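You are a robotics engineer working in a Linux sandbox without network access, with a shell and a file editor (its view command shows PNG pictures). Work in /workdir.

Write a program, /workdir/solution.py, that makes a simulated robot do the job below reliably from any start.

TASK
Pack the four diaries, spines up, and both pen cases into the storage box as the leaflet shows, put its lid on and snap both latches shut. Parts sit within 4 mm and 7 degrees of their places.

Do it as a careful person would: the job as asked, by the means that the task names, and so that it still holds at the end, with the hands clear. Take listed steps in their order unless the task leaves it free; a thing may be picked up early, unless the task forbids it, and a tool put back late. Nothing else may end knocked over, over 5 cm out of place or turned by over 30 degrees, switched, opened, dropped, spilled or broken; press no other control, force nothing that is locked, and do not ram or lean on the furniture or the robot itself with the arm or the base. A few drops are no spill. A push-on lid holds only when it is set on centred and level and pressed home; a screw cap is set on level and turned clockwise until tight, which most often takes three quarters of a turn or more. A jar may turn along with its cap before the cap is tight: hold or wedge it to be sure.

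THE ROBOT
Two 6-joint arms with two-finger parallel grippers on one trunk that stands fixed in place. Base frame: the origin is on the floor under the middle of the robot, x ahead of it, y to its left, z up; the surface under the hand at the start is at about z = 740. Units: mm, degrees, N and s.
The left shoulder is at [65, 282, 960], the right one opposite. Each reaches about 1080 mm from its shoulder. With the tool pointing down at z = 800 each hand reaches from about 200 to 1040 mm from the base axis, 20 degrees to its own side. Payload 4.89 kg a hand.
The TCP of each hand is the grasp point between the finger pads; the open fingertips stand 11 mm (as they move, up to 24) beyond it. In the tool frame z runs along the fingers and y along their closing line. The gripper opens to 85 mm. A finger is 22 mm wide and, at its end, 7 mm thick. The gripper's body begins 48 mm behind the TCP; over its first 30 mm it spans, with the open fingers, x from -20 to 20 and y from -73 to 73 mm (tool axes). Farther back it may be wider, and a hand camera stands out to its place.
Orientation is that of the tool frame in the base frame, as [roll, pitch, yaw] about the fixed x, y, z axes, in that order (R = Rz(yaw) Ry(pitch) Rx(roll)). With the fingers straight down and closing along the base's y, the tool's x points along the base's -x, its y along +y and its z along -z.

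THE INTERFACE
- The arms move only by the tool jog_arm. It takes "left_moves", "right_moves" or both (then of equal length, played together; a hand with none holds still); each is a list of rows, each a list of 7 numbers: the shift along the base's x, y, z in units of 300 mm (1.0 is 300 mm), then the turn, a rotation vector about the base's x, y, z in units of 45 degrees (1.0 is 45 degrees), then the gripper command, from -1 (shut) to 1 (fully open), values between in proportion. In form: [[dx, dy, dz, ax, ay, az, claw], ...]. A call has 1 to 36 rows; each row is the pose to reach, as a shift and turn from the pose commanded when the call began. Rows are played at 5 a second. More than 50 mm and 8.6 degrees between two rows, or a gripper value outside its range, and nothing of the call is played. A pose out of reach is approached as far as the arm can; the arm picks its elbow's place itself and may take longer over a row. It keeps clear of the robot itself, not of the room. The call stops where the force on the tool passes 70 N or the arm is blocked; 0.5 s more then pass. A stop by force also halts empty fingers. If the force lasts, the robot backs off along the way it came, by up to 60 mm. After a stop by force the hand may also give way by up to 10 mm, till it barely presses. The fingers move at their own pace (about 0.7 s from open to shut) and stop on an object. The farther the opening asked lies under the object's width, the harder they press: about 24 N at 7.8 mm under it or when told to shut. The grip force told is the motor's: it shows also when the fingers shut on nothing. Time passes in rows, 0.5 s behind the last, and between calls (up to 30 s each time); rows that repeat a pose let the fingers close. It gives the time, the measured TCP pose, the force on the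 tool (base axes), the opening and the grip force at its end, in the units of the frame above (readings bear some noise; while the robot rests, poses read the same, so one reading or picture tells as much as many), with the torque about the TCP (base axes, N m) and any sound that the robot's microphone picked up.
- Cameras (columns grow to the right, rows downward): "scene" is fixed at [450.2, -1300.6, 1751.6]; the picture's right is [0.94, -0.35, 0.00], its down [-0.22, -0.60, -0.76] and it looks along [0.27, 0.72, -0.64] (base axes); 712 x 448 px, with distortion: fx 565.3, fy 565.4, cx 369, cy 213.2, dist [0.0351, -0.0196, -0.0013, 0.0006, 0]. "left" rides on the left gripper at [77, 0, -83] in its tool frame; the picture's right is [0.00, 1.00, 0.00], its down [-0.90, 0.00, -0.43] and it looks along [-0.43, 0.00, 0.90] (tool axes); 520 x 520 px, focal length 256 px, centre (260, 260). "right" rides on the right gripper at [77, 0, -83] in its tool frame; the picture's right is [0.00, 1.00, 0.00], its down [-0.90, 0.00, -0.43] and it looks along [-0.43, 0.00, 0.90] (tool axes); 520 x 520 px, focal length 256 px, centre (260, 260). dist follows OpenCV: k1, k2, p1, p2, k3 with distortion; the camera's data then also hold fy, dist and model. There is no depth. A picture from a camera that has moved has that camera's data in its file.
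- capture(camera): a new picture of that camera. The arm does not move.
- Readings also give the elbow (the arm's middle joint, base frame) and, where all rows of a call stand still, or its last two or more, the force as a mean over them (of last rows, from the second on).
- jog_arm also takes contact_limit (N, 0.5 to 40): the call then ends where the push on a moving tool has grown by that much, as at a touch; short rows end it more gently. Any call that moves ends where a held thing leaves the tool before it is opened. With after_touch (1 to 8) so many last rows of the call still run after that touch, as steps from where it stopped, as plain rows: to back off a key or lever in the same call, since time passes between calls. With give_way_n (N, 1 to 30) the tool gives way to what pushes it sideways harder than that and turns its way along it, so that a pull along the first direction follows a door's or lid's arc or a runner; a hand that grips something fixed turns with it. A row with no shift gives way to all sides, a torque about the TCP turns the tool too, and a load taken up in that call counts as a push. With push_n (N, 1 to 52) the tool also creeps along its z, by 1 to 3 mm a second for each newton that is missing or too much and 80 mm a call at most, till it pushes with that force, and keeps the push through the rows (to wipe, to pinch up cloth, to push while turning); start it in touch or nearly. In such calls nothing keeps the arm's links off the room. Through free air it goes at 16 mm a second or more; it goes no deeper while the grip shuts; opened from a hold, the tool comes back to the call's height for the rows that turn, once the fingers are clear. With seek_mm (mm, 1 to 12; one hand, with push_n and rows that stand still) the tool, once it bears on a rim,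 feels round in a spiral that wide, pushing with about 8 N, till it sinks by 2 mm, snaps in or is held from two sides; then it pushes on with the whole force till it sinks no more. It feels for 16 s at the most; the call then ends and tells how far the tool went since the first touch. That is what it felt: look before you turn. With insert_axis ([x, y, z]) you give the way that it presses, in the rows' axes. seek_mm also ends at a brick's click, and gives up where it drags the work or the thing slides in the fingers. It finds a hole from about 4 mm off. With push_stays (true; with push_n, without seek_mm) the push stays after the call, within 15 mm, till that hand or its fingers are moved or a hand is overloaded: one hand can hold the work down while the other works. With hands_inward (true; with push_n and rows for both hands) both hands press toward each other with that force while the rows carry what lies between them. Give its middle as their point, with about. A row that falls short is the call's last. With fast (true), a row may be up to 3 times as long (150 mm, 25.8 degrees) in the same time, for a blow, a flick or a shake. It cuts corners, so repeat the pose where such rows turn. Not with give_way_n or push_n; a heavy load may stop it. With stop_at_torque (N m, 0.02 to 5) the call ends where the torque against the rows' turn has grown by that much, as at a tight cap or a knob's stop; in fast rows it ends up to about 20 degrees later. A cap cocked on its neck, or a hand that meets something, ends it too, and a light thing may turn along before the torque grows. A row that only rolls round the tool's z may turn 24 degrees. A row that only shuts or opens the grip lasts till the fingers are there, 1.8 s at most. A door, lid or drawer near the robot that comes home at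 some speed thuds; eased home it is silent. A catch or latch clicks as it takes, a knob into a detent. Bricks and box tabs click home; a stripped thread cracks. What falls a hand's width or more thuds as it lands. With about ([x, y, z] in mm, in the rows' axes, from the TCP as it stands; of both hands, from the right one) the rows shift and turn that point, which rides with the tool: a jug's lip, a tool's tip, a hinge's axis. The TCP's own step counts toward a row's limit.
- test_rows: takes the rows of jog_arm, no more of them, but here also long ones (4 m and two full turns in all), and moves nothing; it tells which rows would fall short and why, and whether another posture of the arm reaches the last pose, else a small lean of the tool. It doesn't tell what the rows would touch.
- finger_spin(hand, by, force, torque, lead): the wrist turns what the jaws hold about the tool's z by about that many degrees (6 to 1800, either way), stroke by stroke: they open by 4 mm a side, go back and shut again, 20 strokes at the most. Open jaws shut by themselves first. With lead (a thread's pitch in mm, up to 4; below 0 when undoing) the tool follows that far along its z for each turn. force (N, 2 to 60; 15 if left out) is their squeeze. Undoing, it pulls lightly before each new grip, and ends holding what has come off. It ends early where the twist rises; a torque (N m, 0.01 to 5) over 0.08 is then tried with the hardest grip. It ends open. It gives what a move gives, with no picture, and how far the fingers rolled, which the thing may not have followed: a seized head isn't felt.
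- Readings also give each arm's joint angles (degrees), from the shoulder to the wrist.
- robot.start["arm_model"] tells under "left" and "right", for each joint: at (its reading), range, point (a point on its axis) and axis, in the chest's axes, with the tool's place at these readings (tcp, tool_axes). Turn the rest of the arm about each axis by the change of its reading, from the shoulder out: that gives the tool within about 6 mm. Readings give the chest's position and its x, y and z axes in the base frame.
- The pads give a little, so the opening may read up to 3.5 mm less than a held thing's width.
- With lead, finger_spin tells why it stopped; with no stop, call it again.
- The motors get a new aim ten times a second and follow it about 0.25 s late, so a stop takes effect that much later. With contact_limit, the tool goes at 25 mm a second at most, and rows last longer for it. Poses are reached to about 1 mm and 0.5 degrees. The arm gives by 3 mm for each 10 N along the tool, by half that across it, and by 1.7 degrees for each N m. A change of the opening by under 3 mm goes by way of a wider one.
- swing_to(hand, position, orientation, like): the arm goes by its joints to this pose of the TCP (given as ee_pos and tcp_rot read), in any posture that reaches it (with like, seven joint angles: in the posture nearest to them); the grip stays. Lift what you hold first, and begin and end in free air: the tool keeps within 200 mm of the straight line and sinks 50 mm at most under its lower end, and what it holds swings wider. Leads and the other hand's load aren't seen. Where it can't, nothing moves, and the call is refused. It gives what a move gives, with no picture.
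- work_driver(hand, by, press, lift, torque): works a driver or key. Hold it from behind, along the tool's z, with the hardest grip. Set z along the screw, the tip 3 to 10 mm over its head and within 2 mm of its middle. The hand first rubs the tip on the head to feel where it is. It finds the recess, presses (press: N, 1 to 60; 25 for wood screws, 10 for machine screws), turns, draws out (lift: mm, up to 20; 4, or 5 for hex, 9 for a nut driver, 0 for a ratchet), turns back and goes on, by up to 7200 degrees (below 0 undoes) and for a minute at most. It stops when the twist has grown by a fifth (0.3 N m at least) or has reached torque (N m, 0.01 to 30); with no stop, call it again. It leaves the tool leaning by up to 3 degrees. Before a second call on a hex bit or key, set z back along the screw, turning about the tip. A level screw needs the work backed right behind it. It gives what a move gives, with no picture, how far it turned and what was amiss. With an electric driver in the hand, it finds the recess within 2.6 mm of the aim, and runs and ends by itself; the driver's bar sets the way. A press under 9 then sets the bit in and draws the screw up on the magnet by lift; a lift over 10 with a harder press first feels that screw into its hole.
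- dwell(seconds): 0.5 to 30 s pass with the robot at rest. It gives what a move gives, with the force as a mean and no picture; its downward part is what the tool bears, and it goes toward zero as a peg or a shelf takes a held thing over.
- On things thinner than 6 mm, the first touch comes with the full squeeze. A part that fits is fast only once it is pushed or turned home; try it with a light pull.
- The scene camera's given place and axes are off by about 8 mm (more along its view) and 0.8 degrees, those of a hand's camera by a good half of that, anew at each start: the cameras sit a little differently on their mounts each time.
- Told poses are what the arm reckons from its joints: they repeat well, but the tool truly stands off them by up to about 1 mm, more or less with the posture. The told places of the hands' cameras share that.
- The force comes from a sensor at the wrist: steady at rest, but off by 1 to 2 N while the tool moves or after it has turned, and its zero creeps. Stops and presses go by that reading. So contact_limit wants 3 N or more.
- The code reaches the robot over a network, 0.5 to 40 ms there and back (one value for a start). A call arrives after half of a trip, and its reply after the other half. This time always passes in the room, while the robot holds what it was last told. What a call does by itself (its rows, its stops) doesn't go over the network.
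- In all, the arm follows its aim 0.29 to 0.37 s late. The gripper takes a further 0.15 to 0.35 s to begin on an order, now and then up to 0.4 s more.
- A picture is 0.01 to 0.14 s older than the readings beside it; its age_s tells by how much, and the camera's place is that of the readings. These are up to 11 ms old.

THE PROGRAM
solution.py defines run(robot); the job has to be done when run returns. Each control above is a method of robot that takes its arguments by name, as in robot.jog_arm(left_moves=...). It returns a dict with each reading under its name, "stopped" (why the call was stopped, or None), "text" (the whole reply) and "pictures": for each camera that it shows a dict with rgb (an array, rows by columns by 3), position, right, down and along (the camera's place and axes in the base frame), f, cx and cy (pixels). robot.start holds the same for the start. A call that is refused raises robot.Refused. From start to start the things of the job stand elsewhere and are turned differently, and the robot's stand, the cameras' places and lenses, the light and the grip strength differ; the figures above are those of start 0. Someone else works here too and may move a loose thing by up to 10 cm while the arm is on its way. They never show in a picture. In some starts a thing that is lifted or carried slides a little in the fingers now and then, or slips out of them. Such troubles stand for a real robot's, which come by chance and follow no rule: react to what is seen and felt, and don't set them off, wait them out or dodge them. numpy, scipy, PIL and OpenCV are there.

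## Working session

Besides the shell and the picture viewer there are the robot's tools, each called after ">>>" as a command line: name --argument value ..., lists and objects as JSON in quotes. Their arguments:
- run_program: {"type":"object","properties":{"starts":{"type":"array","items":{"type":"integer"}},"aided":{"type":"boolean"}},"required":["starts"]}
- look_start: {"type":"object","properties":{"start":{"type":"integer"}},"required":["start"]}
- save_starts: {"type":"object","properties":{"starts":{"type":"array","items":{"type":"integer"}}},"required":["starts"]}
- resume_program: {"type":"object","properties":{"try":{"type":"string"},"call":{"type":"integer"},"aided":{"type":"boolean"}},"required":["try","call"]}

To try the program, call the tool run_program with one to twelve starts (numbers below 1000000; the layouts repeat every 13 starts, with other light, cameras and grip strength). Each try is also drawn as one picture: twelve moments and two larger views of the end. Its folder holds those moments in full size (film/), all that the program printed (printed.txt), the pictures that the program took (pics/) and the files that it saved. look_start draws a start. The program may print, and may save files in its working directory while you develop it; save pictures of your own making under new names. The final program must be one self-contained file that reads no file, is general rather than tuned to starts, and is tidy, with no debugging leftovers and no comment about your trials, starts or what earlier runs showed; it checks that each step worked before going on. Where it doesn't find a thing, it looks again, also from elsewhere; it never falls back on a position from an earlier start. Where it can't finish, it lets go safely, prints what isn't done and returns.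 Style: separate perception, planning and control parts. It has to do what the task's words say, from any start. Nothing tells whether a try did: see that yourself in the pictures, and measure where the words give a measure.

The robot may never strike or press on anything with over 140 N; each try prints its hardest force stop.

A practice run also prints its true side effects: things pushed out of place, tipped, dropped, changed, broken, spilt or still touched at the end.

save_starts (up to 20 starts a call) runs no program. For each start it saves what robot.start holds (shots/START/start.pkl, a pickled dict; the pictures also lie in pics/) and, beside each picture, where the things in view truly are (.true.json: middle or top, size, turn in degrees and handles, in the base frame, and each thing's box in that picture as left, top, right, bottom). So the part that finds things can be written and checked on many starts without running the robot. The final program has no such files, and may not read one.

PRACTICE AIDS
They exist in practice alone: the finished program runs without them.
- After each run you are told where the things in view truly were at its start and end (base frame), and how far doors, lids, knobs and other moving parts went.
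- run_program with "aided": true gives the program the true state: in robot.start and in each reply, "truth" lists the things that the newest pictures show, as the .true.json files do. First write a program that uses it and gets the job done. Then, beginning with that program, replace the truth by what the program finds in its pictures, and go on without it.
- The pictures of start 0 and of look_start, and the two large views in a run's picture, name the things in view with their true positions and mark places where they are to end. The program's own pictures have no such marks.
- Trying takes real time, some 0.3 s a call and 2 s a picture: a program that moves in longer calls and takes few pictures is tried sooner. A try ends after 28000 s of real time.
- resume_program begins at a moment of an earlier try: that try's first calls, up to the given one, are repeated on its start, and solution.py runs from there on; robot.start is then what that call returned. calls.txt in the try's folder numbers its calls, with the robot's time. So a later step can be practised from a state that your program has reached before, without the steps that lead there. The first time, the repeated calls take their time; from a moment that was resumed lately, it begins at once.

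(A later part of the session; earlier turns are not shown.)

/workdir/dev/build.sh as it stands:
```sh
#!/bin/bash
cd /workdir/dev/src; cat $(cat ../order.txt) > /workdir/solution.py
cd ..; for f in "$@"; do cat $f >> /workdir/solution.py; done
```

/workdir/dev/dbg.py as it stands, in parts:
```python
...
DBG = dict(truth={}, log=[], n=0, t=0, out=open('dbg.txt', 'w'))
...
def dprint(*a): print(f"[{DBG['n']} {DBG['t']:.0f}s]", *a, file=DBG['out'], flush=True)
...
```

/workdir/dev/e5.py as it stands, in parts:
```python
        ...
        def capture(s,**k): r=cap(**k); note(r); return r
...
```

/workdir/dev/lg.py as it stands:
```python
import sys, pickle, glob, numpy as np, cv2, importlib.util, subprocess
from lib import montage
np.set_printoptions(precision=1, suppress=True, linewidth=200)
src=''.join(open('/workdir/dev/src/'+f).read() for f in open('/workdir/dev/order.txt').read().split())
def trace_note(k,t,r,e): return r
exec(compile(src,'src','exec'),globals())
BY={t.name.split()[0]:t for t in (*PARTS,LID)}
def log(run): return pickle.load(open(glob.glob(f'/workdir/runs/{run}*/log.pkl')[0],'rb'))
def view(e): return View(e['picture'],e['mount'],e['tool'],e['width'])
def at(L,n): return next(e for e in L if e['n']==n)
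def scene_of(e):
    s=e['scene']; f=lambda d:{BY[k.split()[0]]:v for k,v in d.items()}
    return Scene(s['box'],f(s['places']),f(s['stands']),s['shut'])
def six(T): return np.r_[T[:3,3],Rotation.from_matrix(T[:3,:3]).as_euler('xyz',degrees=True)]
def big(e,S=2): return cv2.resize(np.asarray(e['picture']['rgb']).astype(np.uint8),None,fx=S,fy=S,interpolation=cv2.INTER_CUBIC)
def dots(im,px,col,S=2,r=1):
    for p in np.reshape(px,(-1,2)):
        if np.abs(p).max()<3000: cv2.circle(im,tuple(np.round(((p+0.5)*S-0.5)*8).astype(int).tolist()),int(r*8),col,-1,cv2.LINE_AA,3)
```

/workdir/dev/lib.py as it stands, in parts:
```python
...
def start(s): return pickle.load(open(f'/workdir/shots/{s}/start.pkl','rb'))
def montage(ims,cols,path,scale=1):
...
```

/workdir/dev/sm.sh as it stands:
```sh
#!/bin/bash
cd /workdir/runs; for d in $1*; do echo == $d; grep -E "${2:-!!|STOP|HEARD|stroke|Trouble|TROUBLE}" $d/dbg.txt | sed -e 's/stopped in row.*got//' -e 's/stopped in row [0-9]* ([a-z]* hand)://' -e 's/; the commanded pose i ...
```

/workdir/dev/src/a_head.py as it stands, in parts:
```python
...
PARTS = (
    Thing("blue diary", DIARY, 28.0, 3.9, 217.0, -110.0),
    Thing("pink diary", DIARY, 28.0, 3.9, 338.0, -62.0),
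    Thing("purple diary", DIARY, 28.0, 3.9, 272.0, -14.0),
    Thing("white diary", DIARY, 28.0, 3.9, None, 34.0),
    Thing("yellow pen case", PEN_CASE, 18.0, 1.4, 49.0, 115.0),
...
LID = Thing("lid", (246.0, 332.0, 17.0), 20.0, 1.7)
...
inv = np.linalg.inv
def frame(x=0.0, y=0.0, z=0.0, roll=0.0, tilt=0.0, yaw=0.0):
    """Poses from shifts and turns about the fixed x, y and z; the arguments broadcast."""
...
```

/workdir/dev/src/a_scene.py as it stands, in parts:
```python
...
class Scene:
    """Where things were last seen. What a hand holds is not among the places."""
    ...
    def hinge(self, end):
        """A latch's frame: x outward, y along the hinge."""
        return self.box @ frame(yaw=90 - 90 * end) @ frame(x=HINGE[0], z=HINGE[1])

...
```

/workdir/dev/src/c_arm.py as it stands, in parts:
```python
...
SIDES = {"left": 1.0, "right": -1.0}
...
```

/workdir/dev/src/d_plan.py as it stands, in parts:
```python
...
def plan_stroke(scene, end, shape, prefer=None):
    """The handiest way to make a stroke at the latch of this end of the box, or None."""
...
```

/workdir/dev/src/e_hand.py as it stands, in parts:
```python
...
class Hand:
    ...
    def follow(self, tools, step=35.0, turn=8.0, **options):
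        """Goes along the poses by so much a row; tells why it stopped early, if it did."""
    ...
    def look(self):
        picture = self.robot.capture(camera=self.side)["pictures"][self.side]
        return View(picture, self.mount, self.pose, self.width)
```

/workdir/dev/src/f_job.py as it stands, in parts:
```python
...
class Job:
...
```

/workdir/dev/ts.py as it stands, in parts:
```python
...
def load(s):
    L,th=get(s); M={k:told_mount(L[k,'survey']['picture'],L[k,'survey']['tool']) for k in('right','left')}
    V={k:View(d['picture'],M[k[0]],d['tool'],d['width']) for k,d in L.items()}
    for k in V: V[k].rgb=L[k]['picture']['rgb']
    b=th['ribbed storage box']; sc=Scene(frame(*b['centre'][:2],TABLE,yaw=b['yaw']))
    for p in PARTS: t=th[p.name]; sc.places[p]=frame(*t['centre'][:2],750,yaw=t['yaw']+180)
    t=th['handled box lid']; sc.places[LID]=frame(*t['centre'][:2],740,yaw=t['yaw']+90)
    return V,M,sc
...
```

>>> run_program --starts '[0,2,5,6,8,12]' --aided true

```text
start 0: the program ran to its end; ended at 697 s after 326 calls; force stops 0; side effects: none; picture: runs/016_start0/film.png
truly, at the start (base frame, mm): ribbed storage box middle [856.0, -67.0, 822.0], turned -8.0 degrees; blue diary middle [781.0, 215.0, 812.0], turned -168.0 degrees; pink diary middle [927.0, 245.0, 812.0], turned -168.0 degrees; purple diary middle [729.0, 205.0, 812.0], turned -168.0 degrees; white diary middle [875.0, 235.0, 812.0], turned -168.0 degrees; green pen case middle [828.0, 225.0, 810.0], turned -168.0 degrees; yellow pen case middle [682.0, 195.0, 810.0], turned -168.0 degrees; handled box lid middle [903.0, -564.0, 760.0], turned -108.0 degrees; left ribbed box latch middle [672.0, -41.0, 876.0], turned to 120.0 degrees (shut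 0.0, open 120.0); book rack middle [807.0, 221.0, 762.0], turned 12.0 degrees
truly, at the end (base frame, mm): ribbed storage box middle [864.0, -71.0, 822.0], turned -31.0 degrees; blue diary middle [768.0, -14.0, 806.0], turned 149.0 degrees; pink diary middle [810.0, -40.0, 806.0], turned 149.0 degrees; purple diary middle [851.0, -63.0, 806.0], turned 149.0 degrees; white diary middle [893.0, -89.0, 806.0], turned 149.0 degrees; green pen case middle [929.0, -110.0, 804.0], turned 149.0 degrees; yellow pen case middle [964.0, -130.0, 804.0], turned 149.0 degrees; handled box lid middle [864.0, -71.0, 912.0], turned -31.0 degrees
truly, parts that move: left ribbed box latch turns from 0 (shut) to 120 (open) degrees: 120 at the start, 22.1 to 120 on the way, 23.4 at the end; right ribbed box latch turns from 0 (shut) to 120 (open) degrees: 120 at the start, 17.3 to 120 on the way, 17.3 at the end
covers {1: np.float64(0.03207862260953408), -1: np.float64(-0.0012082224662001856)}
covers {1: np.float64(0.020384024909946452), -1: np.float64(-0.0004269496656612444)}

start 2: the program ran to its end; ended at 570 s after 292 calls; force stops 0; side effects: nb white is still touched; picture: runs/016_start2/film.png
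truly, at the start (base frame, mm): ribbed storage box middle [773.0, -190.0, 822.0], turned -90.0 degrees; blue diary middle [773.0, 102.0, 812.0], turned 173.0 degrees; pink diary middle [921.0, 84.0, 812.0], turned 173.0 degrees; purple diary middle [721.0, 108.0, 812.0], turned 173.0 degrees; white diary middle [869.0, 91.0, 812.0], turned 173.0 degrees; green pen case middle [821.0, 96.0, 810.0], turned 173.0 degrees; yellow pen case middle [673.0, 114.0, 810.0], turned 173.0 degrees; handled box lid middle [909.0, -576.0, 760.0], turned -155.0 degrees; right ribbed box latch middle [775.0, -375.0, 876.0], turned to 120.0 degrees (shut 0.0, open 120.0); left ribbed box latch middle [772.0, -5.0, 876.0], turned to 120.0 degrees (shut 0.0, open 120.0); book rack middle [800.0, 99.0, 762.0], turned -7.0 degrees
truly, at the end (base frame, mm): ribbed storage box middle [773.0, -190.0, 822.0], turned -90.0 degrees; blue diary middle [772.0, -79.0, 806.0], turned 90.0 degrees; pink diary middle [773.0, -127.0, 806.0], turned 91.0 degrees; purple diary middle [773.0, -177.0, 806.0], turned 90.0 degrees; white diary middle [715.0, 106.0, 972.0], turned 134.0 degrees; green pen case middle [820.0, 97.0, 810.0], turned 173.0 degrees; yellow pen case middle [672.0, 115.0, 810.0], turned 173.0 degrees; handled box lid middle [909.0, -576.0, 760.0], turned -155.0 degrees; left ribbed box latch middle [772.0, -5.0, 876.0], turned to 120.0 degrees (shut 0.0, open 120.0); book rack middle [799.0, 99.0, 762.0], turned -7.0 degrees
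truly, parts that move: right ribbed box latch turns from 0 (shut) to 120 (open) degrees: 120 at the start, 120 to 120 on the way, 120 at the end; left ribbed box latch turns from 0 (shut) to 120 (open) degrees: 120 at the start, 120 to 120 on the way, 120 at the end
 raise Trouble(f"the {self.side} hand did not arrive: {stopped or 'it fell short'}")
<run_path>.Trouble: the right hand did not arrive: it fell short

start 5: the program ran to its end; ended at 566 s after 263 calls; force stops 0; side effects: none; picture: runs/016_start5/film.png
truly, at the start (base frame, mm): ribbed storage box middle [803.0, -203.0, 822.0], turned -103.0 degrees; blue diary middle [761.0, 142.0, 812.0], turned 177.0 degrees; pink diary middle [909.0, 134.0, 812.0], turned 177.0 degrees; purple diary middle [708.0, 145.0, 812.0], turned 177.0 degrees; white diary middle [856.0, 137.0, 812.0], turned 177.0 degrees; green pen case middle [808.0, 139.0, 810.0], turned 177.0 degrees; yellow pen case middle [660.0, 147.0, 810.0], turned 177.0 degrees; handled box lid middle [901.0, -664.0, 760.0], turned 158.0 degrees; right ribbed box latch middle [762.0, -384.0, 876.0], turned to 120.0 degrees (shut 0.0, open 120.0); left ribbed box latch middle [843.0, -22.0, 876.0], turned to 120.0 degrees (shut 0.0, open 120.0); book rack middle [787.0, 140.0, 762.0], turned -3.0 degrees
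truly, at the end (base frame, mm): ribbed storage box middle [802.0, -204.0, 822.0], turned -103.0 degrees; blue diary middle [827.0, -96.0, 806.0], turned 77.0 degrees; pink diary middle [815.0, -143.0, 806.0], turned 77.0 degrees; purple diary middle [804.0, -191.0, 806.0], turned 78.0 degrees; white diary middle [794.0, -237.0, 806.0], turned 78.0 degrees; green pen case middle [784.0, -280.0, 804.0], turned 77.0 degrees; yellow pen case middle [777.0, -318.0, 804.0], turned 77.0 degrees; handled box lid middle [802.0, -204.0, 912.0], turned 77.0 degrees; right ribbed box latch middle [765.0, -369.0, 902.0], turned to -0.0 degrees (shut 0.0, open 120.0)
truly, parts that move: right ribbed box latch turns from 0 (shut) to 120 (open) degrees: 120 at the start, -0 to 120 on the way, -0 at the end; left ribbed box latch turns from 0 (shut) to 120 (open) degrees: 120 at the start, -0 to 120 on the way, -0 at the end
covers {1: np.float64(4.1523823564476505e-05), -1: np.float64(0.0296128381653058)}
covers {1: np.float64(0.09737665437060658), -1: np.float64(0.11194150179980987)}

start 6: the program ran to its end; ended at 830 s after 403 calls; force stops 0; side effects: nb pink is still touched; picture: runs/016_start6/film.png
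truly, at the start (base frame, mm): ribbed storage box middle [826.0, -146.0, 822.0], turned 100.0 degrees; blue diary middle [822.0, 200.0, 812.0], turned 171.0 degrees; pink diary middle [970.0, 177.0, 812.0], turned 171.0 degrees; purple diary middle [770.0, 208.0, 812.0], turned 171.0 degrees; white diary middle [917.0, 185.0, 812.0], turned 171.0 degrees; green pen case middle [870.0, 192.0, 810.0], turned 171.0 degrees; yellow pen case middle [723.0, 215.0, 810.0], turned 171.0 degrees; handled box lid middle [829.0, -572.0, 760.0], turned -176.0 degrees; right ribbed box latch middle [795.0, 37.0, 876.0], turned to 120.0 degrees (shut 0.0, open 120.0); left ribbed box latch middle [858.0, -329.0, 876.0], turned to 120.0 degrees (shut 0.0, open 120.0)
truly, at the end (base frame, mm): ribbed storage box middle [826.0, -148.0, 822.0], turned 99.0 degrees; blue diary middle [844.0, -258.0, 806.0], turned -81.0 degrees; pink diary middle [958.0, 178.0, 975.0], turned 172.0 degrees; purple diary middle [770.0, 208.0, 812.0], turned 171.0 degrees; white diary middle [917.0, 185.0, 812.0], turned 171.0 degrees; green pen case middle [870.0, 192.0, 810.0], turned 171.0 degrees; yellow pen case middle [723.0, 215.0, 810.0], turned 171.0 degrees; handled box lid middle [829.0, -572.0, 760.0], turned -176.0 degrees; right ribbed box latch middle [796.0, 34.0, 876.0], turned to 120.0 degrees (shut 0.0, open 120.0); book rack middle [849.0, 196.0, 762.0], turned -9.0 degrees; left ribbed box latch middle [856.0, -331.0, 876.0], turned to 120.0 degrees (shut 0.0, open 120.0)
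truly, parts that move: right ribbed box latch turns from 0 (shut) to 120 (open) degrees: 120 at the start, 120 to 120 on the way, 120 at the end; left ribbed box latch turns from 0 (shut) to 120 (open) degrees: 120 at the start, 120 to 120 on the way, 120 at the end
e "solution.py", line 1360, in put
    raise Trouble(f"the {self.thing.name} can't be set down")
<run_path>.Trouble: the pink diary can't be set down

start 8: the program ran to its end; ended at 754 s after 340 calls; force stops 0; side effects: none; picture: runs/016_start8/film.png
truly, at the start (base frame, mm): ribbed storage box middle [834.0, -187.0, 822.0], turned 168.0 degrees; blue diary middle [782.0, 246.0, 812.0], turned 157.0 degrees; pink diary middle [920.0, 189.0, 812.0], turned 157.0 degrees; purple diary middle [733.0, 267.0, 812.0], turned 157.0 degrees; white diary middle [871.0, 209.0, 812.0], turned 157.0 degrees; green pen case middle [827.0, 228.0, 810.0], turned 157.0 degrees; yellow pen case middle [689.0, 285.0, 810.0], turned 157.0 degrees; handled box lid middle [936.0, -560.0, 760.0], turned -3.0 degrees; right ribbed box latch middle [653.0, -148.0, 876.0], turned to 120.0 degrees (shut 0.0, open 120.0)
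truly, at the end (base frame, mm): ribbed storage box middle [842.0, -189.0, 822.0], turned 156.0 degrees; blue diary middle [943.0, -235.0, 806.0], turned -24.0 degrees; pink diary middle [898.0, -215.0, 806.0], turned -24.0 degrees; purple diary middle [854.0, -195.0, 806.0], turned -24.0 degrees; white diary middle [812.0, -175.0, 806.0], turned -24.0 degrees; green pen case middle [772.0, -158.0, 804.0], turned -24.0 degrees; yellow pen case middle [735.0, -143.0, 804.0], turned -24.0 degrees; handled box lid middle [842.0, -189.0, 912.0], turned 156.0 degrees; right ribbed box latch middle [688.0, -121.0, 902.0], turned to -0.0 degrees (shut 0.0, open 120.0); book rack middle [807.0, 236.0, 762.0], turned -23.0 degrees; left ribbed box latch middle [1011.0, -264.0, 876.0], turned to 120.0 degrees (shut 0.0, open 120.0)
truly, parts that move: right ribbed box latch turns from 0 (shut) to 120 (open) degrees: 120 at the start, -0 to 120 on the way, -0 at the end; left ribbed box latch turns from 0 (shut) to 120 (open) degrees: 120 at the start, 120 to 120 on the way, 120 at the end
covers {1: np.float64(0.0011360204148006103), -1: np.float64(0.00834706231708452)}
 line 1120, in travel
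    raise Trouble(f"there is no free way for the {self.side} hand")
<run_path>.Trouble: there is no free way for the right hand

start 12: the program ran to its end; ended at 773 s after 356 calls; force stops 0; side effects: none; picture: runs/016_start12/film.png
truly, at the start (base frame, mm): ribbed storage box middle [852.0, -243.0, 822.0], turned -168.0 degrees; blue diary middle [757.0, 112.0, 812.0], turned -176.0 degrees; pink diary middle [906.0, 123.0, 812.0], turned -176.0 degrees; purple diary middle [704.0, 108.0, 812.0], turned -176.0 degrees; white diary middle [853.0, 119.0, 812.0], turned -176.0 degrees; green pen case middle [805.0, 115.0, 810.0], turned -176.0 degrees; yellow pen case middle [656.0, 104.0, 810.0], turned -176.0 degrees; handled box lid middle [802.0, -606.0, 760.0], turned 177.0 degrees; right ribbed box latch middle [671.0, -280.0, 876.0], turned to 120.0 degrees (shut 0.0, open 120.0); book rack middle [783.0, 114.0, 762.0], turned 4.0 degrees
truly, at the end (base frame, mm): ribbed storage box middle [861.0, -218.0, 822.0], turned -132.0 degrees; blue diary middle [935.0, -136.0, 806.0], turned 48.0 degrees; pink diary middle [902.0, -172.0, 806.0], turned 48.0 degrees; purple diary middle [870.0, -208.0, 806.0], turned 47.0 degrees; white diary middle [837.0, -242.0, 806.0], turned 48.0 degrees; green pen case middle [807.0, -274.0, 804.0], turned 47.0 degrees; yellow pen case middle [782.0, -303.0, 804.0], turned 48.0 degrees; handled box lid middle [861.0, -217.0, 912.0], turned 48.0 degrees; right ribbed box latch middle [747.0, -342.0, 902.0], turned to -0.0 degrees (shut 0.0, open 120.0)
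truly, parts that move: right ribbed box latch turns from 0 (shut) to 120 (open) degrees: 120 at the start, -0 to 120 on the way, -0 at the end; left ribbed box latch turns from 0 (shut) to 120 (open) degrees: 120 at the start, 33.1 to 120 on the way, 38.9 at the end
covers {1: np.float64(0.000920548708208612), -1: np.float64(0.05905130548262904)}
covers {1: np.float64(0.11512424933170158), -1: np.float64(0.03597627156301579)}
```

```bash
/workdir/dev/sm.sh 016 '!!|HEARD|stroke|Trouble|TROUBLE'
```

```text
== 016_start0
[293 626s] stroke (1, 'right', np.float64(3.8849262830698486)) (None, False)
[301 641s] stroke (1, 'right', np.float64(3.7352679049767765)) ("", False)
[311 669s] stroke (-1, 'left', np.float64(1.4346021196229272e-10)) (None, False)
[318 679s] stroke (-1, 'left', np.float64(0.0900000002681547)) ("", False)
== 016_start12
[55 124s] !!MOVED ribbed storage box [857, -242, 822] -168.0 -> [857, -220, 822] -145.0 tilt 0 since 54
[325 708s] stroke (1, 'right', np.float64(1.6116681341761983e-11)) (None, False)
[331 717s] HEARD right None click [727.1, -364.7, 907.8] [0.2, 0.2, 0.2] 0.0
[332 720s] stroke (1, 'right', np.float64(0.0900000000036594)) (None, True)
[341 743s] stroke (-1, 'left', np.float64(1.8461074634642467)) (None, False)
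[348 754s] stroke (-1, 'left', np.float64(3.5100811164549035)) ("", False)
== 016_start2
[97 212s] !!SLID purple diary [ 0.4 -0.2 60.2] -> [ 0.7 0.2 63.8] tilt 0 0 since 96
[116 250s] !!SLID white diary [14.3 0.3 57. ] -> [16.9 0.6 61.9] tilt 2 7 since 115
[191 401s] !!SLID white diary [16.5 0.4 62.2] -> [19. 0.7 67.2] tilt 1 1 since 190
[274 540s] !!SLID white diary [18.4 0.5 67. ] -> [20.5 -0.2 72.3] tilt 0 1 since 273
[292 570s] TROUBLE white the right hand did not arrive: it fell short None
 raise Trouble(f"the {self.side} hand did not arrive: {stopped or 'it fell short'}")
<run_path>.Trouble: the right hand did not arrive: it fell short
== 016_start5
[232 502s] stroke (1, 'right', np.float64(6.390627331532609e-07)) (None, False)
[238 511s] HEARD right None click [760.3, -395.7, 907.9] [-0.3, -0.1, 0.2] 0.0
[239 513s] stroke (1, 'right', np.float64(0.09000000803655189)) (None, True)
[248 537s] stroke (-1, 'left', np.float64(0.053132639060050835)) (None, False)
[254 546s] HEARD left None click [847.8, -10.1, 908.2] [0.5, 0.7, -0.3] 0.0
[255 548s] stroke (-1, 'left', np.float64(0.0916828590018301)) (None, True)
== 016_start6
[61 134s] !!SLID blue diary [ 6.7 -0.7 73.5] -> [ 4.1 -0.8 76.2] tilt 12 11 since 60
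[140 309s] !!SLID pink diary [-7.2 -0.3 65.5] -> [ 0.9 0.2 72.2] tilt 13 11 since 139
[176 392s] !!SLID pink diary [-1. 0.3 72.1] -> [-4.6 -0.7 71.4] tilt 4 1 since 175
[233 518s] !!SLID pink diary [-6.1 0.3 71.4] -> [-0.6 0.1 74.8] tilt 0 4 since 232
[241 536s] !!SLID pink diary [-2.2 0.2 75.2] -> [ 2.4 -0.4 79.5] tilt 3 6 since 240
[242 541s] !!SLID pink diary [ 2.4 -0.4 79.5] -> [-0.7 0.2 78.9] tilt 6 3 since 241
[403 830s] TROUBLE pink d the pink diary can't be set down None
 raise Trouble(f"the {self.thing.name} can't be set down")
<run_path>.Trouble: the pink diary can't be set down
== 016_start8
[332 741s] stroke (1, 'right', np.float64(4.0703633380006547e-10)) (None, False)
[338 750s] HEARD right None click [660.9, -108.1, 907.9] [0.3, 0.1, -0.1] 0.0
[339 753s] stroke (1, 'right', np.float64(0.09000000004987847)) (None, True)
 hand.travel(work.scene, work.scene.hinge(end) @ stroke.tools[0])
 raise Trouble(f"there is no free way for the {self.side} hand")
<run_path>.Trouble: there is no free way for the right hand
```

```bash
cd /workdir/dev; ./sm.sh 016_start2 'PLAN|seat|!!|TROU' 22;  ./sm.sh 016_start6 'PLAN|seat|!!|TROU' 22; ./sm.sh 016_start0 . 500 | tail -16;  ./sm.sh 016_start12 . 500 | tail -8
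```

```text
== 016_start2
[40 87s] PLAN blue diary left cost 2.9 lean 0 tip [ 0. 0. 108.] cam [ -0. -77. 215.] 0,11 -> blue diary True 0 (0.9s)
[43 94s] PLAN blue diary left cost 2.9 lean 0 tip [ 0. 0. 108.] cam [ -0. -77. 215.] 0,11 -> blue diary True 0 (1.0s)
[60 131s] seat blue d [ 0.1 -0.3 0.7 -0. -0.1 0.1] (None, Dock(tilt=5, rise=0, spare=5))
[63 136s] PLAN pink diary left cost 1.8 lean 0 tip [ 0. 0. 98.] cam [ -0. -77. 205.] -6,11 -> pink diary True 0 (0.3s)
[82 176s] seat pink d [0.6 0.5 0.2 0.2 0.4 0.3] (None, Dock(tilt=0, rise=0, spare=5))
[85 181s] PLAN purple diary right cost 0.0 lean 0 tip [ 0. 0. 98.] cam [ -0. -77. 205.] 0,11 -> purple diary True 0 (0.3s)
[97 212s] !!SLID purple diary [ 0.4 -0.2 60.2] -> [ 0.7 0.2 63.8] tilt 0 0 since 96
[104 226s] seat purple [ 0.3 0.3 3.5 0.2 -0.2 -0. ] (None, Dock(tilt=0, rise=0, spare=5))
[107 231s] PLAN white diary right cost 1.0 lean 21 tip [ 0. 0. 98.] cam [ -0. -110.2 170.3] 0,11 -> white diary True 0 (0.4s)
[116 250s] !!SLID white diary [14.3 0.3 57. ] -> [16.9 0.6 61.9] tilt 2 7 since 115
[124 268s] seat white [-0.1 1.1 5.7 0.6 -0.2 -0.1] (None, Dock(tilt=0, rise=0, spare=5))
[133 287s] seat white [-0.5 0.2 5.7 0.3 0. -0. ] (None, Dock(tilt=0, rise=0, spare=5))
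[142 307s] seat white [-1. 2.2 5.7 0.3 -0.1 0. ] (None, Dock(tilt=0, rise=0, spare=5))
[151 327s] seat white [ 1.2 0.7 5.6 0.4 -0.2 -0. ] (None, Dock(tilt=0, rise=0, spare=5))
[170 363s] seat white [-0.6 0.4 5.6 0.4 0.1 0.2] (None, Dock(tilt=0, rise=0, spare=5))
[188 393s] seat white [-0. -0.2 5.7 0.3 0. 0.2] (None, Dock(tilt=0, rise=0, spare=5))
[191 401s] !!SLID white diary [16.5 0.4 62.2] -> [19. 0.7 67.2] tilt 1 1 since 190
[205 421s] seat white [ 0. 0.1 11.1 0.4 0. -0.2] ("", Dock(tilt=0, rise=0, spare=5))
[222 449s] seat white [ 0.1 -0.2 11.6 0.2 0.3 0.2] ("", Dock(tilt=0, rise=0, spare=5))
[239 478s] seat white [-0.1 0.9 11.2 0.4 0.2 -0.1] ("", Dock(tilt=0, rise=0, spare=5))
[256 506s] seat white [ 1. 1. 11.4 0.2 0. 0.1] ("", Dock(tilt=0, rise=0, spare=5))
[273 535s] seat white [-0.4 -0.7 11.5 0.1 0.2 -0.1] ("", Dock(tilt=0, rise=0, spare=5))
== 016_start6
[46 103s] PLAN blue diary right cost 6.9 lean 14 tip [ 0. -20. 108.] cam [ -0. 28.8 230.4] -6,11 -> blue diary True 0 (0.2s)
[49 112s] PLAN blue diary right cost 7.1 lean 14 tip [ 0. -20. 108.] cam [ -0. 28.8 230.4] -6,11 -> blue diary True 0 (0.2s)
[61 134s] !!SLID blue diary [ 6.7 -0.7 73.5] -> [ 4.1 -0.8 76.2] tilt 12 11 since 60
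[68 152s] seat blue d [ 1.7 1.6 7.5 0.2 -0.3 -0.2] ("", Dock(tilt=5, rise=0, spare=5))
[76 172s] seat blue d [ 1.5 1.4 7.5 0.1 -0.2 -0.2] ("", Dock(tilt=5, rise=0, spare=5))
[84 192s] seat blue d [-1. 0.5 7.7 -0.3 -0.1 -0.2] ("", Dock(tilt=5, rise=0, spare=5))
[92 210s] seat blue d [-2.6 -0.4 50.4 -2.6 0. -0.1] ("", Dock(tilt=5, rise=0, spare=5))
[101 230s] seat blue d [0.5 2.2 4.1 0.5 0.1 0.1] (None, Dock(tilt=0, rise=0, spare=5))
[104 235s] PLAN blue diary right cost 2.9 lean 0 tip [ 0. 0. 108.] cam [ -0. 77. 215.] 0,11 -> blue diary True 0 (0.5s)
[120 267s] seat blue d [ 0.4 -0.3 0.9 -0. -0.1 0. ] (None, Dock(tilt=5, rise=0, spare=5))
[123 272s] PLAN pink diary left cost 7.8 lean -21 tip [ 0. 20. 98.] cam [ -0. 130.2 170.3] -6,11 -> pink diary True 0 (0.3s)
[128 284s] PLAN pink diary left cost 7.7 lean -21 tip [ 0. 20. 98.] cam [ -0. 130.2 170.3] -6,11 -> pink diary True 0 (0.2s)
[140 309s] !!SLID pink diary [-7.2 -0.3 65.5] -> [ 0.9 0.2 72.2] tilt 13 11 since 139
[146 321s] seat pink d [-0.9 -0.9 17.4 -0.3 0.2 0.2] ("", Dock(tilt=5, rise=0, spare=5))
[154 339s] seat pink d [-0.2 -1.3 15.8 -0.7 0.1 -0.1] ("", Dock(tilt=5, rise=0, spare=5))
[161 355s] seat pink d [-2.8 -1.2 15.4 -0.7 0.5 -0. ] ("", Dock(tilt=5, rise=0, spare=5))
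[169 373s] seat pink d [ 1.8 -0.9 14.6 -0.7 0. 0.1] ("", Dock(tilt=5, rise=0, spare=5))
[176 392s] !!SLID pink diary [-1. 0.3 72.1] -> [-4.6 -0.7 71.4] tilt 4 1 since 175
[178 393s] seat pink d [ 0.2 -0.7 5.9 -0.6 -0.2 0.2] (None, Dock(tilt=0, rise=0, spare=5))
[187 414s] seat pink d [-0.5 -0.7 6. -0.5 -0.1 0.3] (None, Dock(tilt=0, rise=0, spare=5))
[196 434s] seat pink d [-0.7 -2.4 6.2 -0.5 -0.1 -0.1] (None, Dock(tilt=0, rise=0, spare=5))
[205 454s] seat pink d [ 1.2 -1.2 6. -0.4 -0.2 -0.1] (None, Dock(tilt=0, rise=0, spare=5))
[273 584s] seat lid [ 0.1 -0.2 -0.4 -0. 0.2 0.1] (None, Dock(tilt=0, rise=0, spare=22))
[279 594s] box sup 1.00 n 20 d 1.0 true-est [ 0.2 -0. -0.5] yaw -0.3 tilt 0/0.0
[279 594s] thing lid sup 1.00 n 99 d 0.3 1.20 true-est [-0.2 0.2 0.3] yaw -0.2 tilt 0/0.0
[279 594s] home lid [ 0.1 -0.3 0. 0. 0. -0.1] 
[285 605s] thing lid sup 0.97 n 103 d 0.2 1.40 true-est [-0.1 0.1 0.3] yaw -0.3 tilt 0/0.0
[290 615s] box sup 1.00 n 21 d 0.5 true-est [-0.4 0.6 -0.5] yaw 0.1 tilt 0/0.0
[293 626s] stroke (1, 'right', np.float64(3.8849262830698486)) (None, False)
[298 634s] box sup 1.00 n 11 d 1.3 true-est [-1.8 1.3 -0.5] yaw -0.5 tilt 0/0.0
[300 639s] STOP right None [1021.7, -189.7, 921.9] [-0.3, 0.1, 0.4] 0.0
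[301 641s] stroke (1, 'right', np.float64(3.7352679049767765)) ("", False)
[308 658s] box sup 1.00 n 20 d 0.9 true-est [ 0.9 -1.1 -0.5] yaw -0.6 tilt 0/0.0
[311 669s] stroke (-1, 'left', np.float64(1.4346021196229272e-10)) (None, False)
[315 673s] box sup 1.00 n 19 d 0.8 true-est [ 1.6 -1.2 -0.5] yaw -0.8 tilt 0/0.0
[317 677s] STOP left None [681, 37.9, 911.7] [-1, 0.2, 1.1] 0.0
[318 679s] stroke (-1, 'left', np.float64(0.0900000002681547)) ("", False)
[324 691s] thing lid sup 0.97 n 103 d 0.2 1.41 true-est [-0.4 -0.2 0.3] yaw -0.3 tilt 0/0.0
[331 717s] HEARD right None click [727.1, -364.7, 907.8] [0.2, 0.2, 0.2] 0.0
[332 720s] stroke (1, 'right', np.float64(0.0900000000036594)) (None, True)
[338 732s] box sup 0.97 n 35 d 0.4 true-est [ 3.1 1.6 -0.5] yaw 0.3 tilt 0/0.0
[341 743s] stroke (-1, 'left', np.float64(1.8461074634642467)) (None, False)
[345 747s] box sup 1.00 n 11 d 1.4 true-est [ 3. 2.6 -0.5] yaw 0.8 tilt 0/0.0
[347 752s] STOP left None [981.4, -54.1, 919.2] [0.2, 2.6, 1.9] 0.0
[348 754s] stroke (-1, 'left', np.float64(3.5100811164549035)) ("", False)
[354 768s] thing lid sup 0.94 n 118 d 0.2 1.40 true-est [-0.2 0.5 0.3] yaw 0.4 tilt 0/0.0
```

```bash
cd /workdir/dev; python - <<'EOF'
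from lg import *
L=log('016_start0'); M=log('016_start12'); N=log('016_start5')
print([(e['n'],e['truth']['ribbed storage box']['yaw'],e['truth']['ribbed storage box']['centre'][:2]) for e in L if 35<e['n']<80])
print([e['n'] for e in N][-8:])
montage([big(at(L,n),1) for n in (290,298,308,315)]+[big(at(M,n),1) for n in (338,345)],3,'/tmp/m.png')
for LL,n,end in ((L,298,1),(L,315,-1),(M,345,-1)):
    e=at(LL,n); sc=scene_of(e); print(six(inv(sc.hinge(end))@e['tool']), [(k[:5],v.get('turned_to',v)) for k,v in e['truth'].items() if 'latch' in k and v['n']>=n-1])
EOF
```

```text
[(36, -8.0, [856.0, -67.0]), (41, -8.0, [856.0, -67.0]), (44, -8.0, [856.0, -67.0]), (57, -32.0, [861.0, -69.0]), (62, -32.0, [861.0, -69.0]), (66, -32.0, [861.0, -69.0]), (71, -32.0, [861.0, -69.0]), (73, -32.0, [861.0, -69.0]), (76, -31.0, [861.0, -69.0]), (79, -31.0, [861.0, -69.0])]
[216, 219, 225, 229, 236, 245, 252, 261]
[ 56.7 -19.5  33.2 180.   54.9 -89.8] [('left ', {'name': 'left ribbed box latch', 'centre': [704.0, 25.0, 876.0], 'handles': [[700.0, 27.0, 867.0]], 'moves': 'turns', 'axis': [-0.51, -0.86, 0.0], 'pivot': [718.0, 17.0, 884.0], 'now': 120.0, 'shut_open': [0.0, 120.0], 'n': 298, 'held': None}), ('right', {'name': 'right ribbed box latch', 'centre': [1016.0, -162.0, 899.0], 'handles': [[1024.0, -167.0, 903.0]], 'moves': 'turns', 'axis': [0.51, 0.86, 0.0], 'pivot': [1008.0, -157.0, 884.0], 'now': 33.6, 'shut_open': [0.0, 120.0], 'n': 298, 'held': None})]
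[  60.9   -0.1   23.7 -179.7   54.7  -14.7] [('left ', {'name': 'left ribbed box latch', 'centre': [711.0, 21.0, 899.0], 'handles': [[702.0, 26.0, 903.0]], 'moves': 'turns', 'axis': [-0.51, -0.86, 0.0], 'pivot': [718.0, 16.0, 884.0], 'now': 33.7, 'shut_open': [0.0, 120.0], 'n': 315, 'held': None}), ('right', {'name': 'right ribbed box latch', 'centre': [1013.0, -160.0, 901.0], 'handles': [[1020.0, -165.0, 908.0]], 'moves': 'turns', 'axis': [0.51, 0.86, 0.0], 'pivot': [1009.0, -158.0, 884.0], 'now': 17.3, 'shut_open': [0.0, 120.0], 'n': 315, 'held': None})]
[  57.1   19.9   32.9 -179.9   55.1   90. ] [('right', {'name': 'right ribbed box latch', 'centre': [747.0, -342.0, 902.0], 'handles': [[743.0, -347.0, 910.0]], 'moves': 'turns', 'axis': [0.74, -0.67, 0.0], 'pivot': [746.0, -343.0, 884.0], 'now': -0.0, 'shut_open': [0.0, 120.0], 'n': 345, 'held': None}), ('left ', {'name': 'left ribbed box latch', 'centre': [982.0, -85.0, 898.0], 'handles': [[989.0, -78.0, 901.0]], 'moves': 'turns', 'axis': [-0.74, 0.67, 0.0], 'pivot': [975.0, -93.0, 884.0], 'now': 38.4, 'shut_open': [0.0, 120.0], 'n': 345, 'held': None})]
```

View /tmp/m.png

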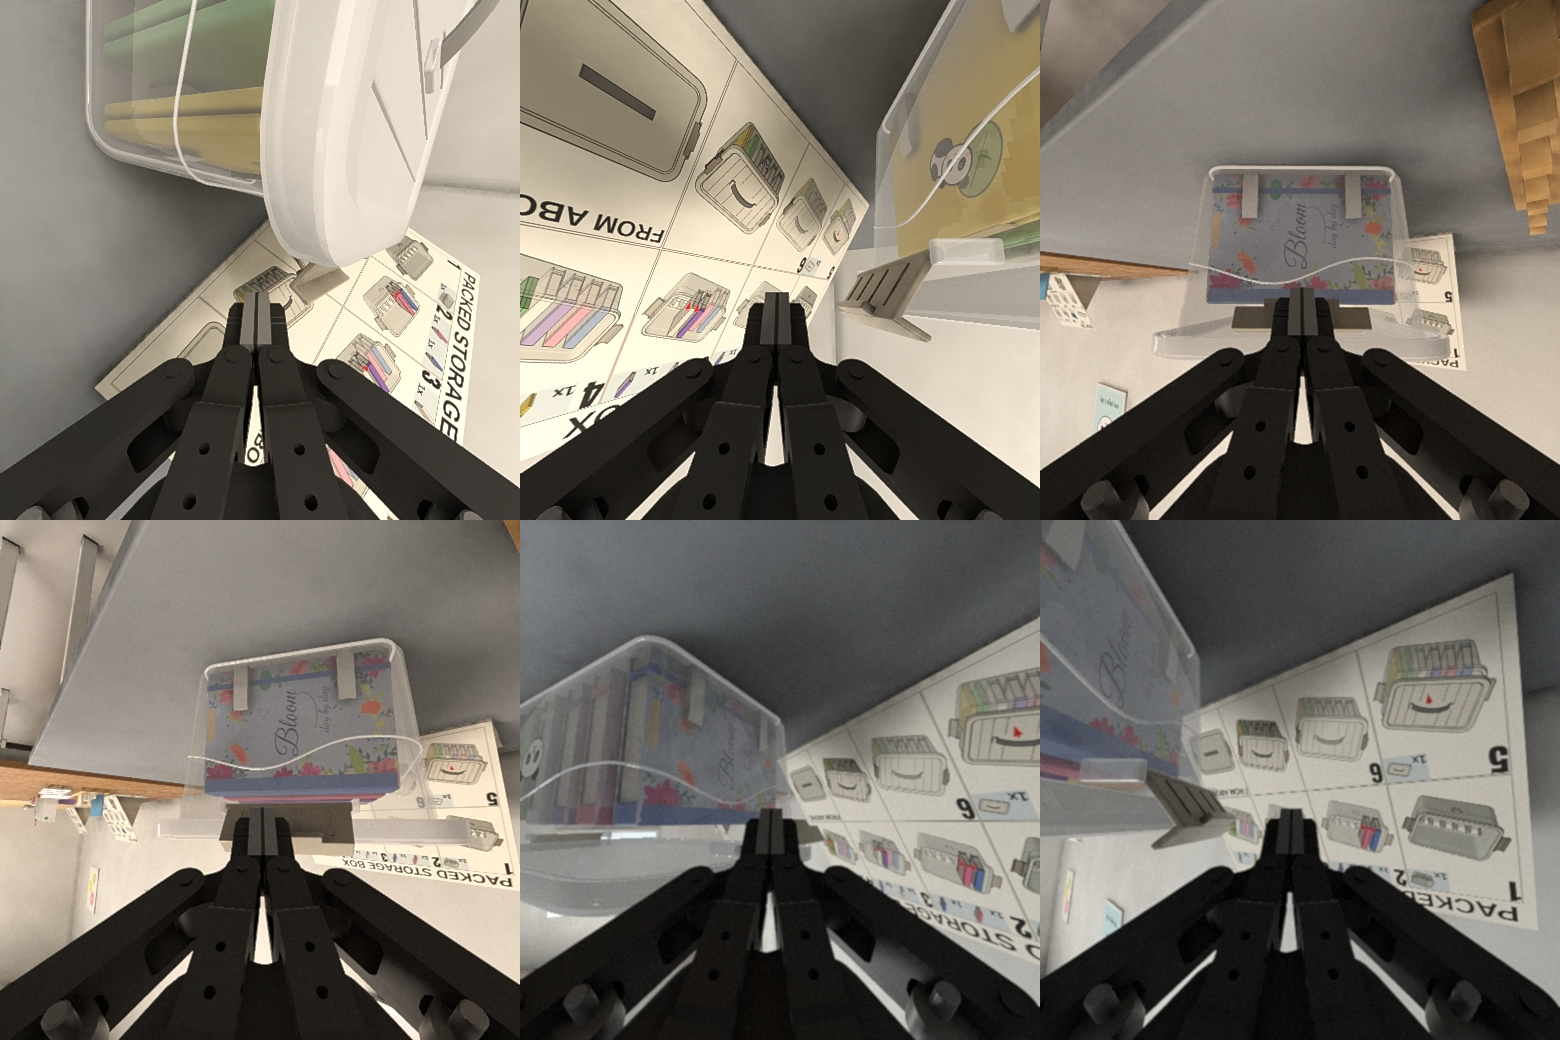

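```bash
cd /workdir/dev; sed -n 296,302p ../runs/016_start0/calls.txt | cut -c1-100; cat > resume.py <<'EOF'

def restored(robot, run, n):
    L=pickle.load(open(f'/workdir/runs/{run}/log.pkl','rb'))
    e=[e for e in L if e['n']<=n][-1]; s=e['scene']; BY={t.name:t for t in (*PARTS,LID)}
    job=Job(robot); f=lambda d:{BY[k]:v for k,v in d.items()}
    job.work.scene=Scene(s['box'],f(s['places']),f(s['stands']),s['shut'])
    job.work.hands['right'].mount=L[0]['mount']
    job.work.hands['left'].mount=next(e['mount'] for e in L if e['mount'] is not L[0]['mount'])
    for h in job.work.hands.values(): h.opening=min(85,h.width) if robot.start[h.side+'_grip_force']<5 else 0.
    return job
def latches(): return [v['now'] for k,v in sorted(DBG['truth'].items()) if 'latch' in k]
EOF
cat > x2.py <<'EOF'
def EXPERIMENT(robot):
    run,n,end,side=('016_start0',298,1,'right') if robot.start['t']<660 else ('016_start0',315,-1,'left') if robot.start['t']<700 else ('016_start12',345,-1,'left')
    job=restored(robot,run,n); w=job.work; h=w.hands[side]; H=w.scene.hinge(end); h.look()
    st=plan_stroke(w.scene,end,press_stroke,side); T=H@st.tools
    for x in (20,16,13,11,9,8,7,6,5,4,3,2,1,0,-1,-2):
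        h.follow([H@frame(x=x-1)@st.tools[2]],2,2)
        r=h.readings
        dprint(x,six(inv(H)@h.pose)[:3],H[:3,:3].T@r[side+'_ft_force'],latches(),DBG['truth']['ribbed storage box']['centre'],DBG['truth']['handled box lid']['centre'])
        if h.clicked: break
EOF
./build.sh dbg.py resume.py x2.py
```

```text
296 632.3 s jog_arm
297 633.8 s jog_arm
298 633.8 s capture
299 635.9 s jog_arm
300 638.9 s jog_arm
301 641.0 s jog_arm
302 643.5 s jog_arm
```

>>> resume_program --try "016_start0" --call 315 --aided true

```text
start 0: the program ran to its end; ended at 673 s after 0 calls; force stops 0; side effects: none; picture: runs/017_start0/film.png
truly, at the start (base frame, mm): ribbed storage box middle [856.0, -67.0, 822.0], turned -8.0 degrees; blue diary middle [781.0, 215.0, 812.0], turned -168.0 degrees; pink diary middle [927.0, 245.0, 812.0], turned -168.0 degrees; purple diary middle [729.0, 205.0, 812.0], turned -168.0 degrees; white diary middle [875.0, 235.0, 812.0], turned -168.0 degrees; green pen case middle [828.0, 225.0, 810.0], turned -168.0 degrees; yellow pen case middle [682.0, 195.0, 810.0], turned -168.0 degrees; handled box lid middle [903.0, -564.0, 760.0], turned -108.0 degrees; left ribbed box latch middle [672.0, -41.0, 876.0], turned to 120.0 degrees (shut 0.0, open 120.0); book rack middle [807.0, 221.0, 762.0], turned 12.0 degrees
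truly, at the end (base frame, mm): ribbed storage box middle [864.0, -71.0, 822.0], turned -31.0 degrees; blue diary middle [768.0, -14.0, 806.0], turned 149.0 degrees; pink diary middle [810.0, -40.0, 806.0], turned 149.0 degrees; purple diary middle [851.0, -63.0, 806.0], turned 149.0 degrees; white diary middle [893.0, -89.0, 806.0], turned 149.0 degrees; green pen case middle [929.0, -110.0, 804.0], turned 149.0 degrees; yellow pen case middle [964.0, -130.0, 804.0], turned 149.0 degrees; handled box lid middle [864.0, -71.0, 912.0], turned -31.0 degrees; left ribbed box latch middle [711.0, 21.0, 899.0], turned to 33.7 degrees (shut 0.0, open 120.0); book rack middle [807.0, 221.0, 762.0], turned 12.0 degrees; right ribbed box latch middle [1013.0, -160.0, 901.0], turned to 17.3 degrees (shut 0.0, open 120.0)
truly, parts that move: left ribbed box latch turns from 0 (shut) to 120 (open) degrees: 120 at the start, 33.7 to 120 on the way, 33.7 at the end; right ribbed box latch turns from 0 (shut) to 120 (open) degrees: 120 at the start, 17.3 to 120 on the way, 17.3 at the end
t__
    self.mount = told_mount(robot.start["pictures"][side], self.pose)
                            ~~~~~~~~~~~~~~~~~~~~~~~^^^^^^
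KeyError: 'right'
```

```bash
cd /workdir/dev; ./sm.sh 017 .
```

```text
== 017_start0
[0 673s] Traceback (most recent call last):
 File "solution.py", line 1572, in run
 try: globals().get('EXPERIMENT',_run)(Spy(robot))
 ~~~~~~~~~~~~~~~~~~~~~~~~~~~~~~~~^^^^^^^^^^^^
 File "solution.py", line 1588, in EXPERIMENT
 job=restored(robot,run,n); w=job.work; h=w.hands[side]; H=w.scene.hinge(end); h.look()
 File "solution.py", line 1579, in restored
 job=Job(robot); f=lambda d:{BY[k]:v for k,v in d.items()}
 File "solution.py", line 1404, in __init__
 self.work = Workplace(robot)
 ~~~~~~~~~^^^^^^^
 File "solution.py", line 1562, in __init__
 def __init__(s, robot): super().__init__(robot); DBG['work']=s
 ~~~~~~~~~~~~~~~~^^^^^^^
 File "solution.py", line 1145, in __init__
 self.hands = {side: Hand(robot, side) for side in SIDES}
 ~~~~^^^^^^^^^^^^^
 File "solution.py", line 1074, in __init__
 self.mount = told_mount(robot.start["pictures"][side], self.pose)
 ~~~~~~~~~~~~~~~~~~~~~~~^^^^^^
KeyError: 'right'
```

```bash
cd /workdir/dev; python - <<'EOF'
s=open('resume.py').read()
s=s.replace("    job=Job(robot);","    robot.start=dict(robot.dwell(seconds=0.5),pictures={k:robot.capture(camera=k)['pictures'][k] for k in SIDES})\n    job=Job(robot);")
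open('resume.py','w').write(s)
EOF
./build.sh dbg.py resume.py x2.py
```

```text
(no output)
```

>>> resume_program --try "016_start0" --call 315 --aided true

```text
start 0: the program ran to its end; ended at 687 s after 11 calls; force stops 0; side effects: none; picture: runs/018_start0/film.png
truly, at the start (base frame, mm): ribbed storage box middle [856.0, -67.0, 822.0], turned -8.0 degrees; blue diary middle [781.0, 215.0, 812.0], turned -168.0 degrees; pink diary middle [927.0, 245.0, 812.0], turned -168.0 degrees; purple diary middle [729.0, 205.0, 812.0], turned -168.0 degrees; white diary middle [875.0, 235.0, 812.0], turned -168.0 degrees; green pen case middle [828.0, 225.0, 810.0], turned -168.0 degrees; yellow pen case middle [682.0, 195.0, 810.0], turned -168.0 degrees; handled box lid middle [903.0, -564.0, 760.0], turned -108.0 degrees; left ribbed box latch middle [672.0, -41.0, 876.0], turned to 120.0 degrees (shut 0.0, open 120.0); book rack middle [807.0, 221.0, 762.0], turned 12.0 degrees
truly, at the end (base frame, mm): ribbed storage box middle [864.0, -71.0, 822.0], turned -31.0 degrees; blue diary middle [769.0, -14.0, 806.0], turned 149.0 degrees; pink diary middle [810.0, -40.0, 806.0], turned 149.0 degrees; purple diary middle [851.0, -63.0, 806.0], turned 149.0 degrees; white diary middle [893.0, -89.0, 806.0], turned 149.0 degrees; green pen case middle [929.0, -110.0, 804.0], turned 149.0 degrees; yellow pen case middle [964.0, -130.0, 804.0], turned 149.0 degrees; handled box lid middle [864.0, -71.0, 912.0], turned -31.0 degrees; left ribbed box latch middle [719.0, 15.0, 902.0], turned to -0.0 degrees (shut 0.0, open 120.0); book rack middle [807.0, 221.0, 762.0], turned 12.0 degrees; right ribbed box latch middle [1013.0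, -160.0, 901.0], turned to 17.4 degrees (shut 0.0, open 120.0)
truly, parts that move: left ribbed box latch turns from 0 (shut) to 120 (open) degrees: 120 at the start, -0 to 120 on the way, -0 at the end; right ribbed box latch turns from 0 (shut) to 120 (open) degrees: 17.3 at the start, 17.3 to 17.4 on the way, 17.4 at the end
```

>>> resume_program --try "016_start12" --call 345 --aided true

```text
start 12: the program ran to its end; ended at 774 s after 20 calls; force stops 0; side effects: nb box left latch is still touched; picture: runs/019_start12/film.png
truly, at the start (base frame, mm): ribbed storage box middle [852.0, -243.0, 822.0], turned -168.0 degrees; blue diary middle [757.0, 112.0, 812.0], turned -176.0 degrees; pink diary middle [906.0, 123.0, 812.0], turned -176.0 degrees; purple diary middle [704.0, 108.0, 812.0], turned -176.0 degrees; white diary middle [853.0, 119.0, 812.0], turned -176.0 degrees; green pen case middle [805.0, 115.0, 810.0], turned -176.0 degrees; yellow pen case middle [656.0, 104.0, 810.0], turned -176.0 degrees; handled box lid middle [802.0, -606.0, 760.0], turned 177.0 degrees; right ribbed box latch middle [671.0, -280.0, 876.0], turned to 120.0 degrees (shut 0.0, open 120.0); book rack middle [783.0, 114.0, 762.0], turned 4.0 degrees
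truly, at the end (base frame, mm): ribbed storage box middle [855.0, -224.0, 822.0], turned -132.0 degrees; blue diary middle [930.0, -142.0, 806.0], turned 48.0 degrees; pink diary middle [896.0, -179.0, 806.0], turned 48.0 degrees; purple diary middle [865.0, -214.0, 806.0], turned 47.0 degrees; white diary middle [832.0, -249.0, 806.0], turned 48.0 degrees; green pen case middle [801.0, -281.0, 804.0], turned 47.0 degrees; yellow pen case middle [776.0, -310.0, 804.0], turned 48.0 degrees; handled box lid middle [855.0, -224.0, 912.0], turned 48.0 degrees; left ribbed box latch middle [977.0, -91.0, 897.0], turned to 44.3 degrees (shut 0.0, open 120.0); packing leaflet middle [1182.0, -161.0, 873.0], turned -96.0 degrees; book rack middle [783.0, 114.0, 762.0], turned 4.0 degrees; right ribbed box latch middle [741.0, -349.0, 902.0], turned to -0.0 degrees (shut 0.0, open 120.0)
truly, parts that move: right ribbed box latch turns from 0 (shut) to 120 (open) degrees: 120 at the start, -0 to 120 on the way, -0 at the end; left ribbed box latch turns from 0 (shut) to 120 (open) degrees: 120 at the start, 37.6 to 120 on the way, 44.3 at the end
```

```bash
cd /workdir/dev; ./sm.sh 018 .; ./sm.sh 019 .
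```

```text
== 018_start0
[5 677s] 20 [47.2 0.4 23.7] [ 0.2 -0.1 -0.8] [33.7, 17.3] [864, -71, 822] [864, -71, 912]
[6 679s] 16 [43.4 -0.6 25.4] [2. 0.2 1.9] [28.4, 17.3] [864, -71, 822] [864, -71, 912]
[7 680s] 13 [41.8 -0.3 26.4] [ 7.1 -0.2 8.1] [24.6, 17.3] [864, -71, 822] [864, -71, 912]
[8 682s] 11 [35.4 0.7 19.9] [-0. -0.1 -0.4] [17.8, 17.4] [864, -71, 822] [864, -71, 912]
[9 684s] 9 [35.9 0.1 24.2] [-0.6 -0.2 -0.8] [14.6, 17.4] [864, -71, 822] [864, -71, 912]
[10 686s] 8 [35.1 0. 22.8] [-0.4 0.2 -0.3] [14.4, 17.4] [864, -71, 822] [864, -71, 912]
[11 687s] HEARD left None click [687.2, 34, 908.5] [0.2, -0.3, 0.3] 0.0
[11 687s] 7 [33.8 0.3 24.2] [-0.3 0.2 0.3] [-0, 17.4] [864, -71, 822] [864, -71, 912]
== 019_start12
[5 752s] 20 [43.7 19.3 32.4] [-0.3 0.1 0.4] [38.4, -0] [861, -218, 822] [861, -217, 912]
[6 753s] 16 [39. 19.9 32.7] [-0.9 0.3 0.2] [38.4, -0] [861, -218, 822] [861, -217, 912]
[7 755s] 13 [35.8 19.8 33.2] [-0.8 -0.2 0.8] [38.4, -0] [861, -218, 822] [861, -217, 912]
[8 756s] 11 [33.6 19.1 31.9] [-1.2 0.4 0.4] [38.4, -0] [861, -218, 822] [861, -217, 912]
[9 758s] 9 [31.4 20.2 33.2] [-0.6 0. 0.7] [37.9, -0] [861, -218, 822] [861, -217, 912]
[10 759s] 8 [31.3 20.2 33.3] [-1.9 -0.3 0.5] [39.4, -0] [861, -218, 822] [861, -217, 912]
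[11 760s] 7 [30.9 19.1 33. ] [0.7 1.5 2.2] [41, -0] [861, -218, 822] [861, -217, 912]
[12 762s] 6 [29.5 19.9 34.2] [ 4.1 -2.9 4.5] [38.4, -0] [861, -218, 822] [861, -217, 912]
[13 764s] 5 [29.5 20.3 34. ] [6.2 4. 6.6] [38.7, -0] [860, -218, 822] [861, -217, 912]
[14 765s] 4 [28.9 19.4 34.5] [7.6 0.7 9.1] [37.6, -0] [860, -218, 822] [860, -218, 912]
[15 767s] !!MOVED ribbed storage box [860, -218, 822] -132.0 -> [855, -224, 822] -132.0 tilt 0 since 14
[15 767s] !!MOVED blue diary [935, -136, 806] 48.0 -> [930, -142, 806] 48.0 tilt 0 since 14
[15 767s] !!MOVED pink diary [901, -173, 806] 48.0 -> [896, -179, 806] 48.0 tilt 0 since 14
[15 767s] !!MOVED purple diary [870, -208, 806] 47.0 -> [865, -214, 806] 47.0 tilt 0 since 14
[15 767s] !!MOVED white diary [837, -242, 806] 48.0 -> [832, -249, 806] 48.0 tilt 0 since 14
[15 767s] !!MOVED green pen case [807, -275, 804] 47.0 -> [801, -281, 804] 47.0 tilt 0 since 14
[15 767s] !!MOVED yellow pen case [781, -303, 804] 48.0 -> [776, -310, 804] 48.0 tilt 0 since 14
[15 767s] !!MOVED handled box lid [860, -218, 912] 48.0 -> [855, -224, 912] 48.0 tilt 0 since 14
[15 767s] 3 [24.2 19.2 30.2] [4.9 0.3 4.8] [48.7, -0] [855, -224, 822] [855, -224, 912]
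[16 768s] 2 [23.1 19.6 31.7] [1.5 1.3 3. ] [46.2, -0] [855, -224, 822] [855, -224, 912]
[17 770s] 1 [23.1 19.6 31.5] [0.1 0.3 0.7] [47.1, -0] [855, -224, 822] [855, -224, 912]
[18 771s] 0 [22.8 19.7 33.2] [-1.3 0.5 -0.1] [47.3, -0] [855, -224, 822] [855, -224, 912]
[19 773s] -1 [22.3 19.7 32.5] [-0.5 0.2 1.2] [47, -0] [855, -224, 822] [855, -224, 912]
[20 774s] -2 [21.1 19.8 33.7] [0.4 0.3 1.3] [44.3, -0] [855, -224, 822] [855, -224, 912]
```

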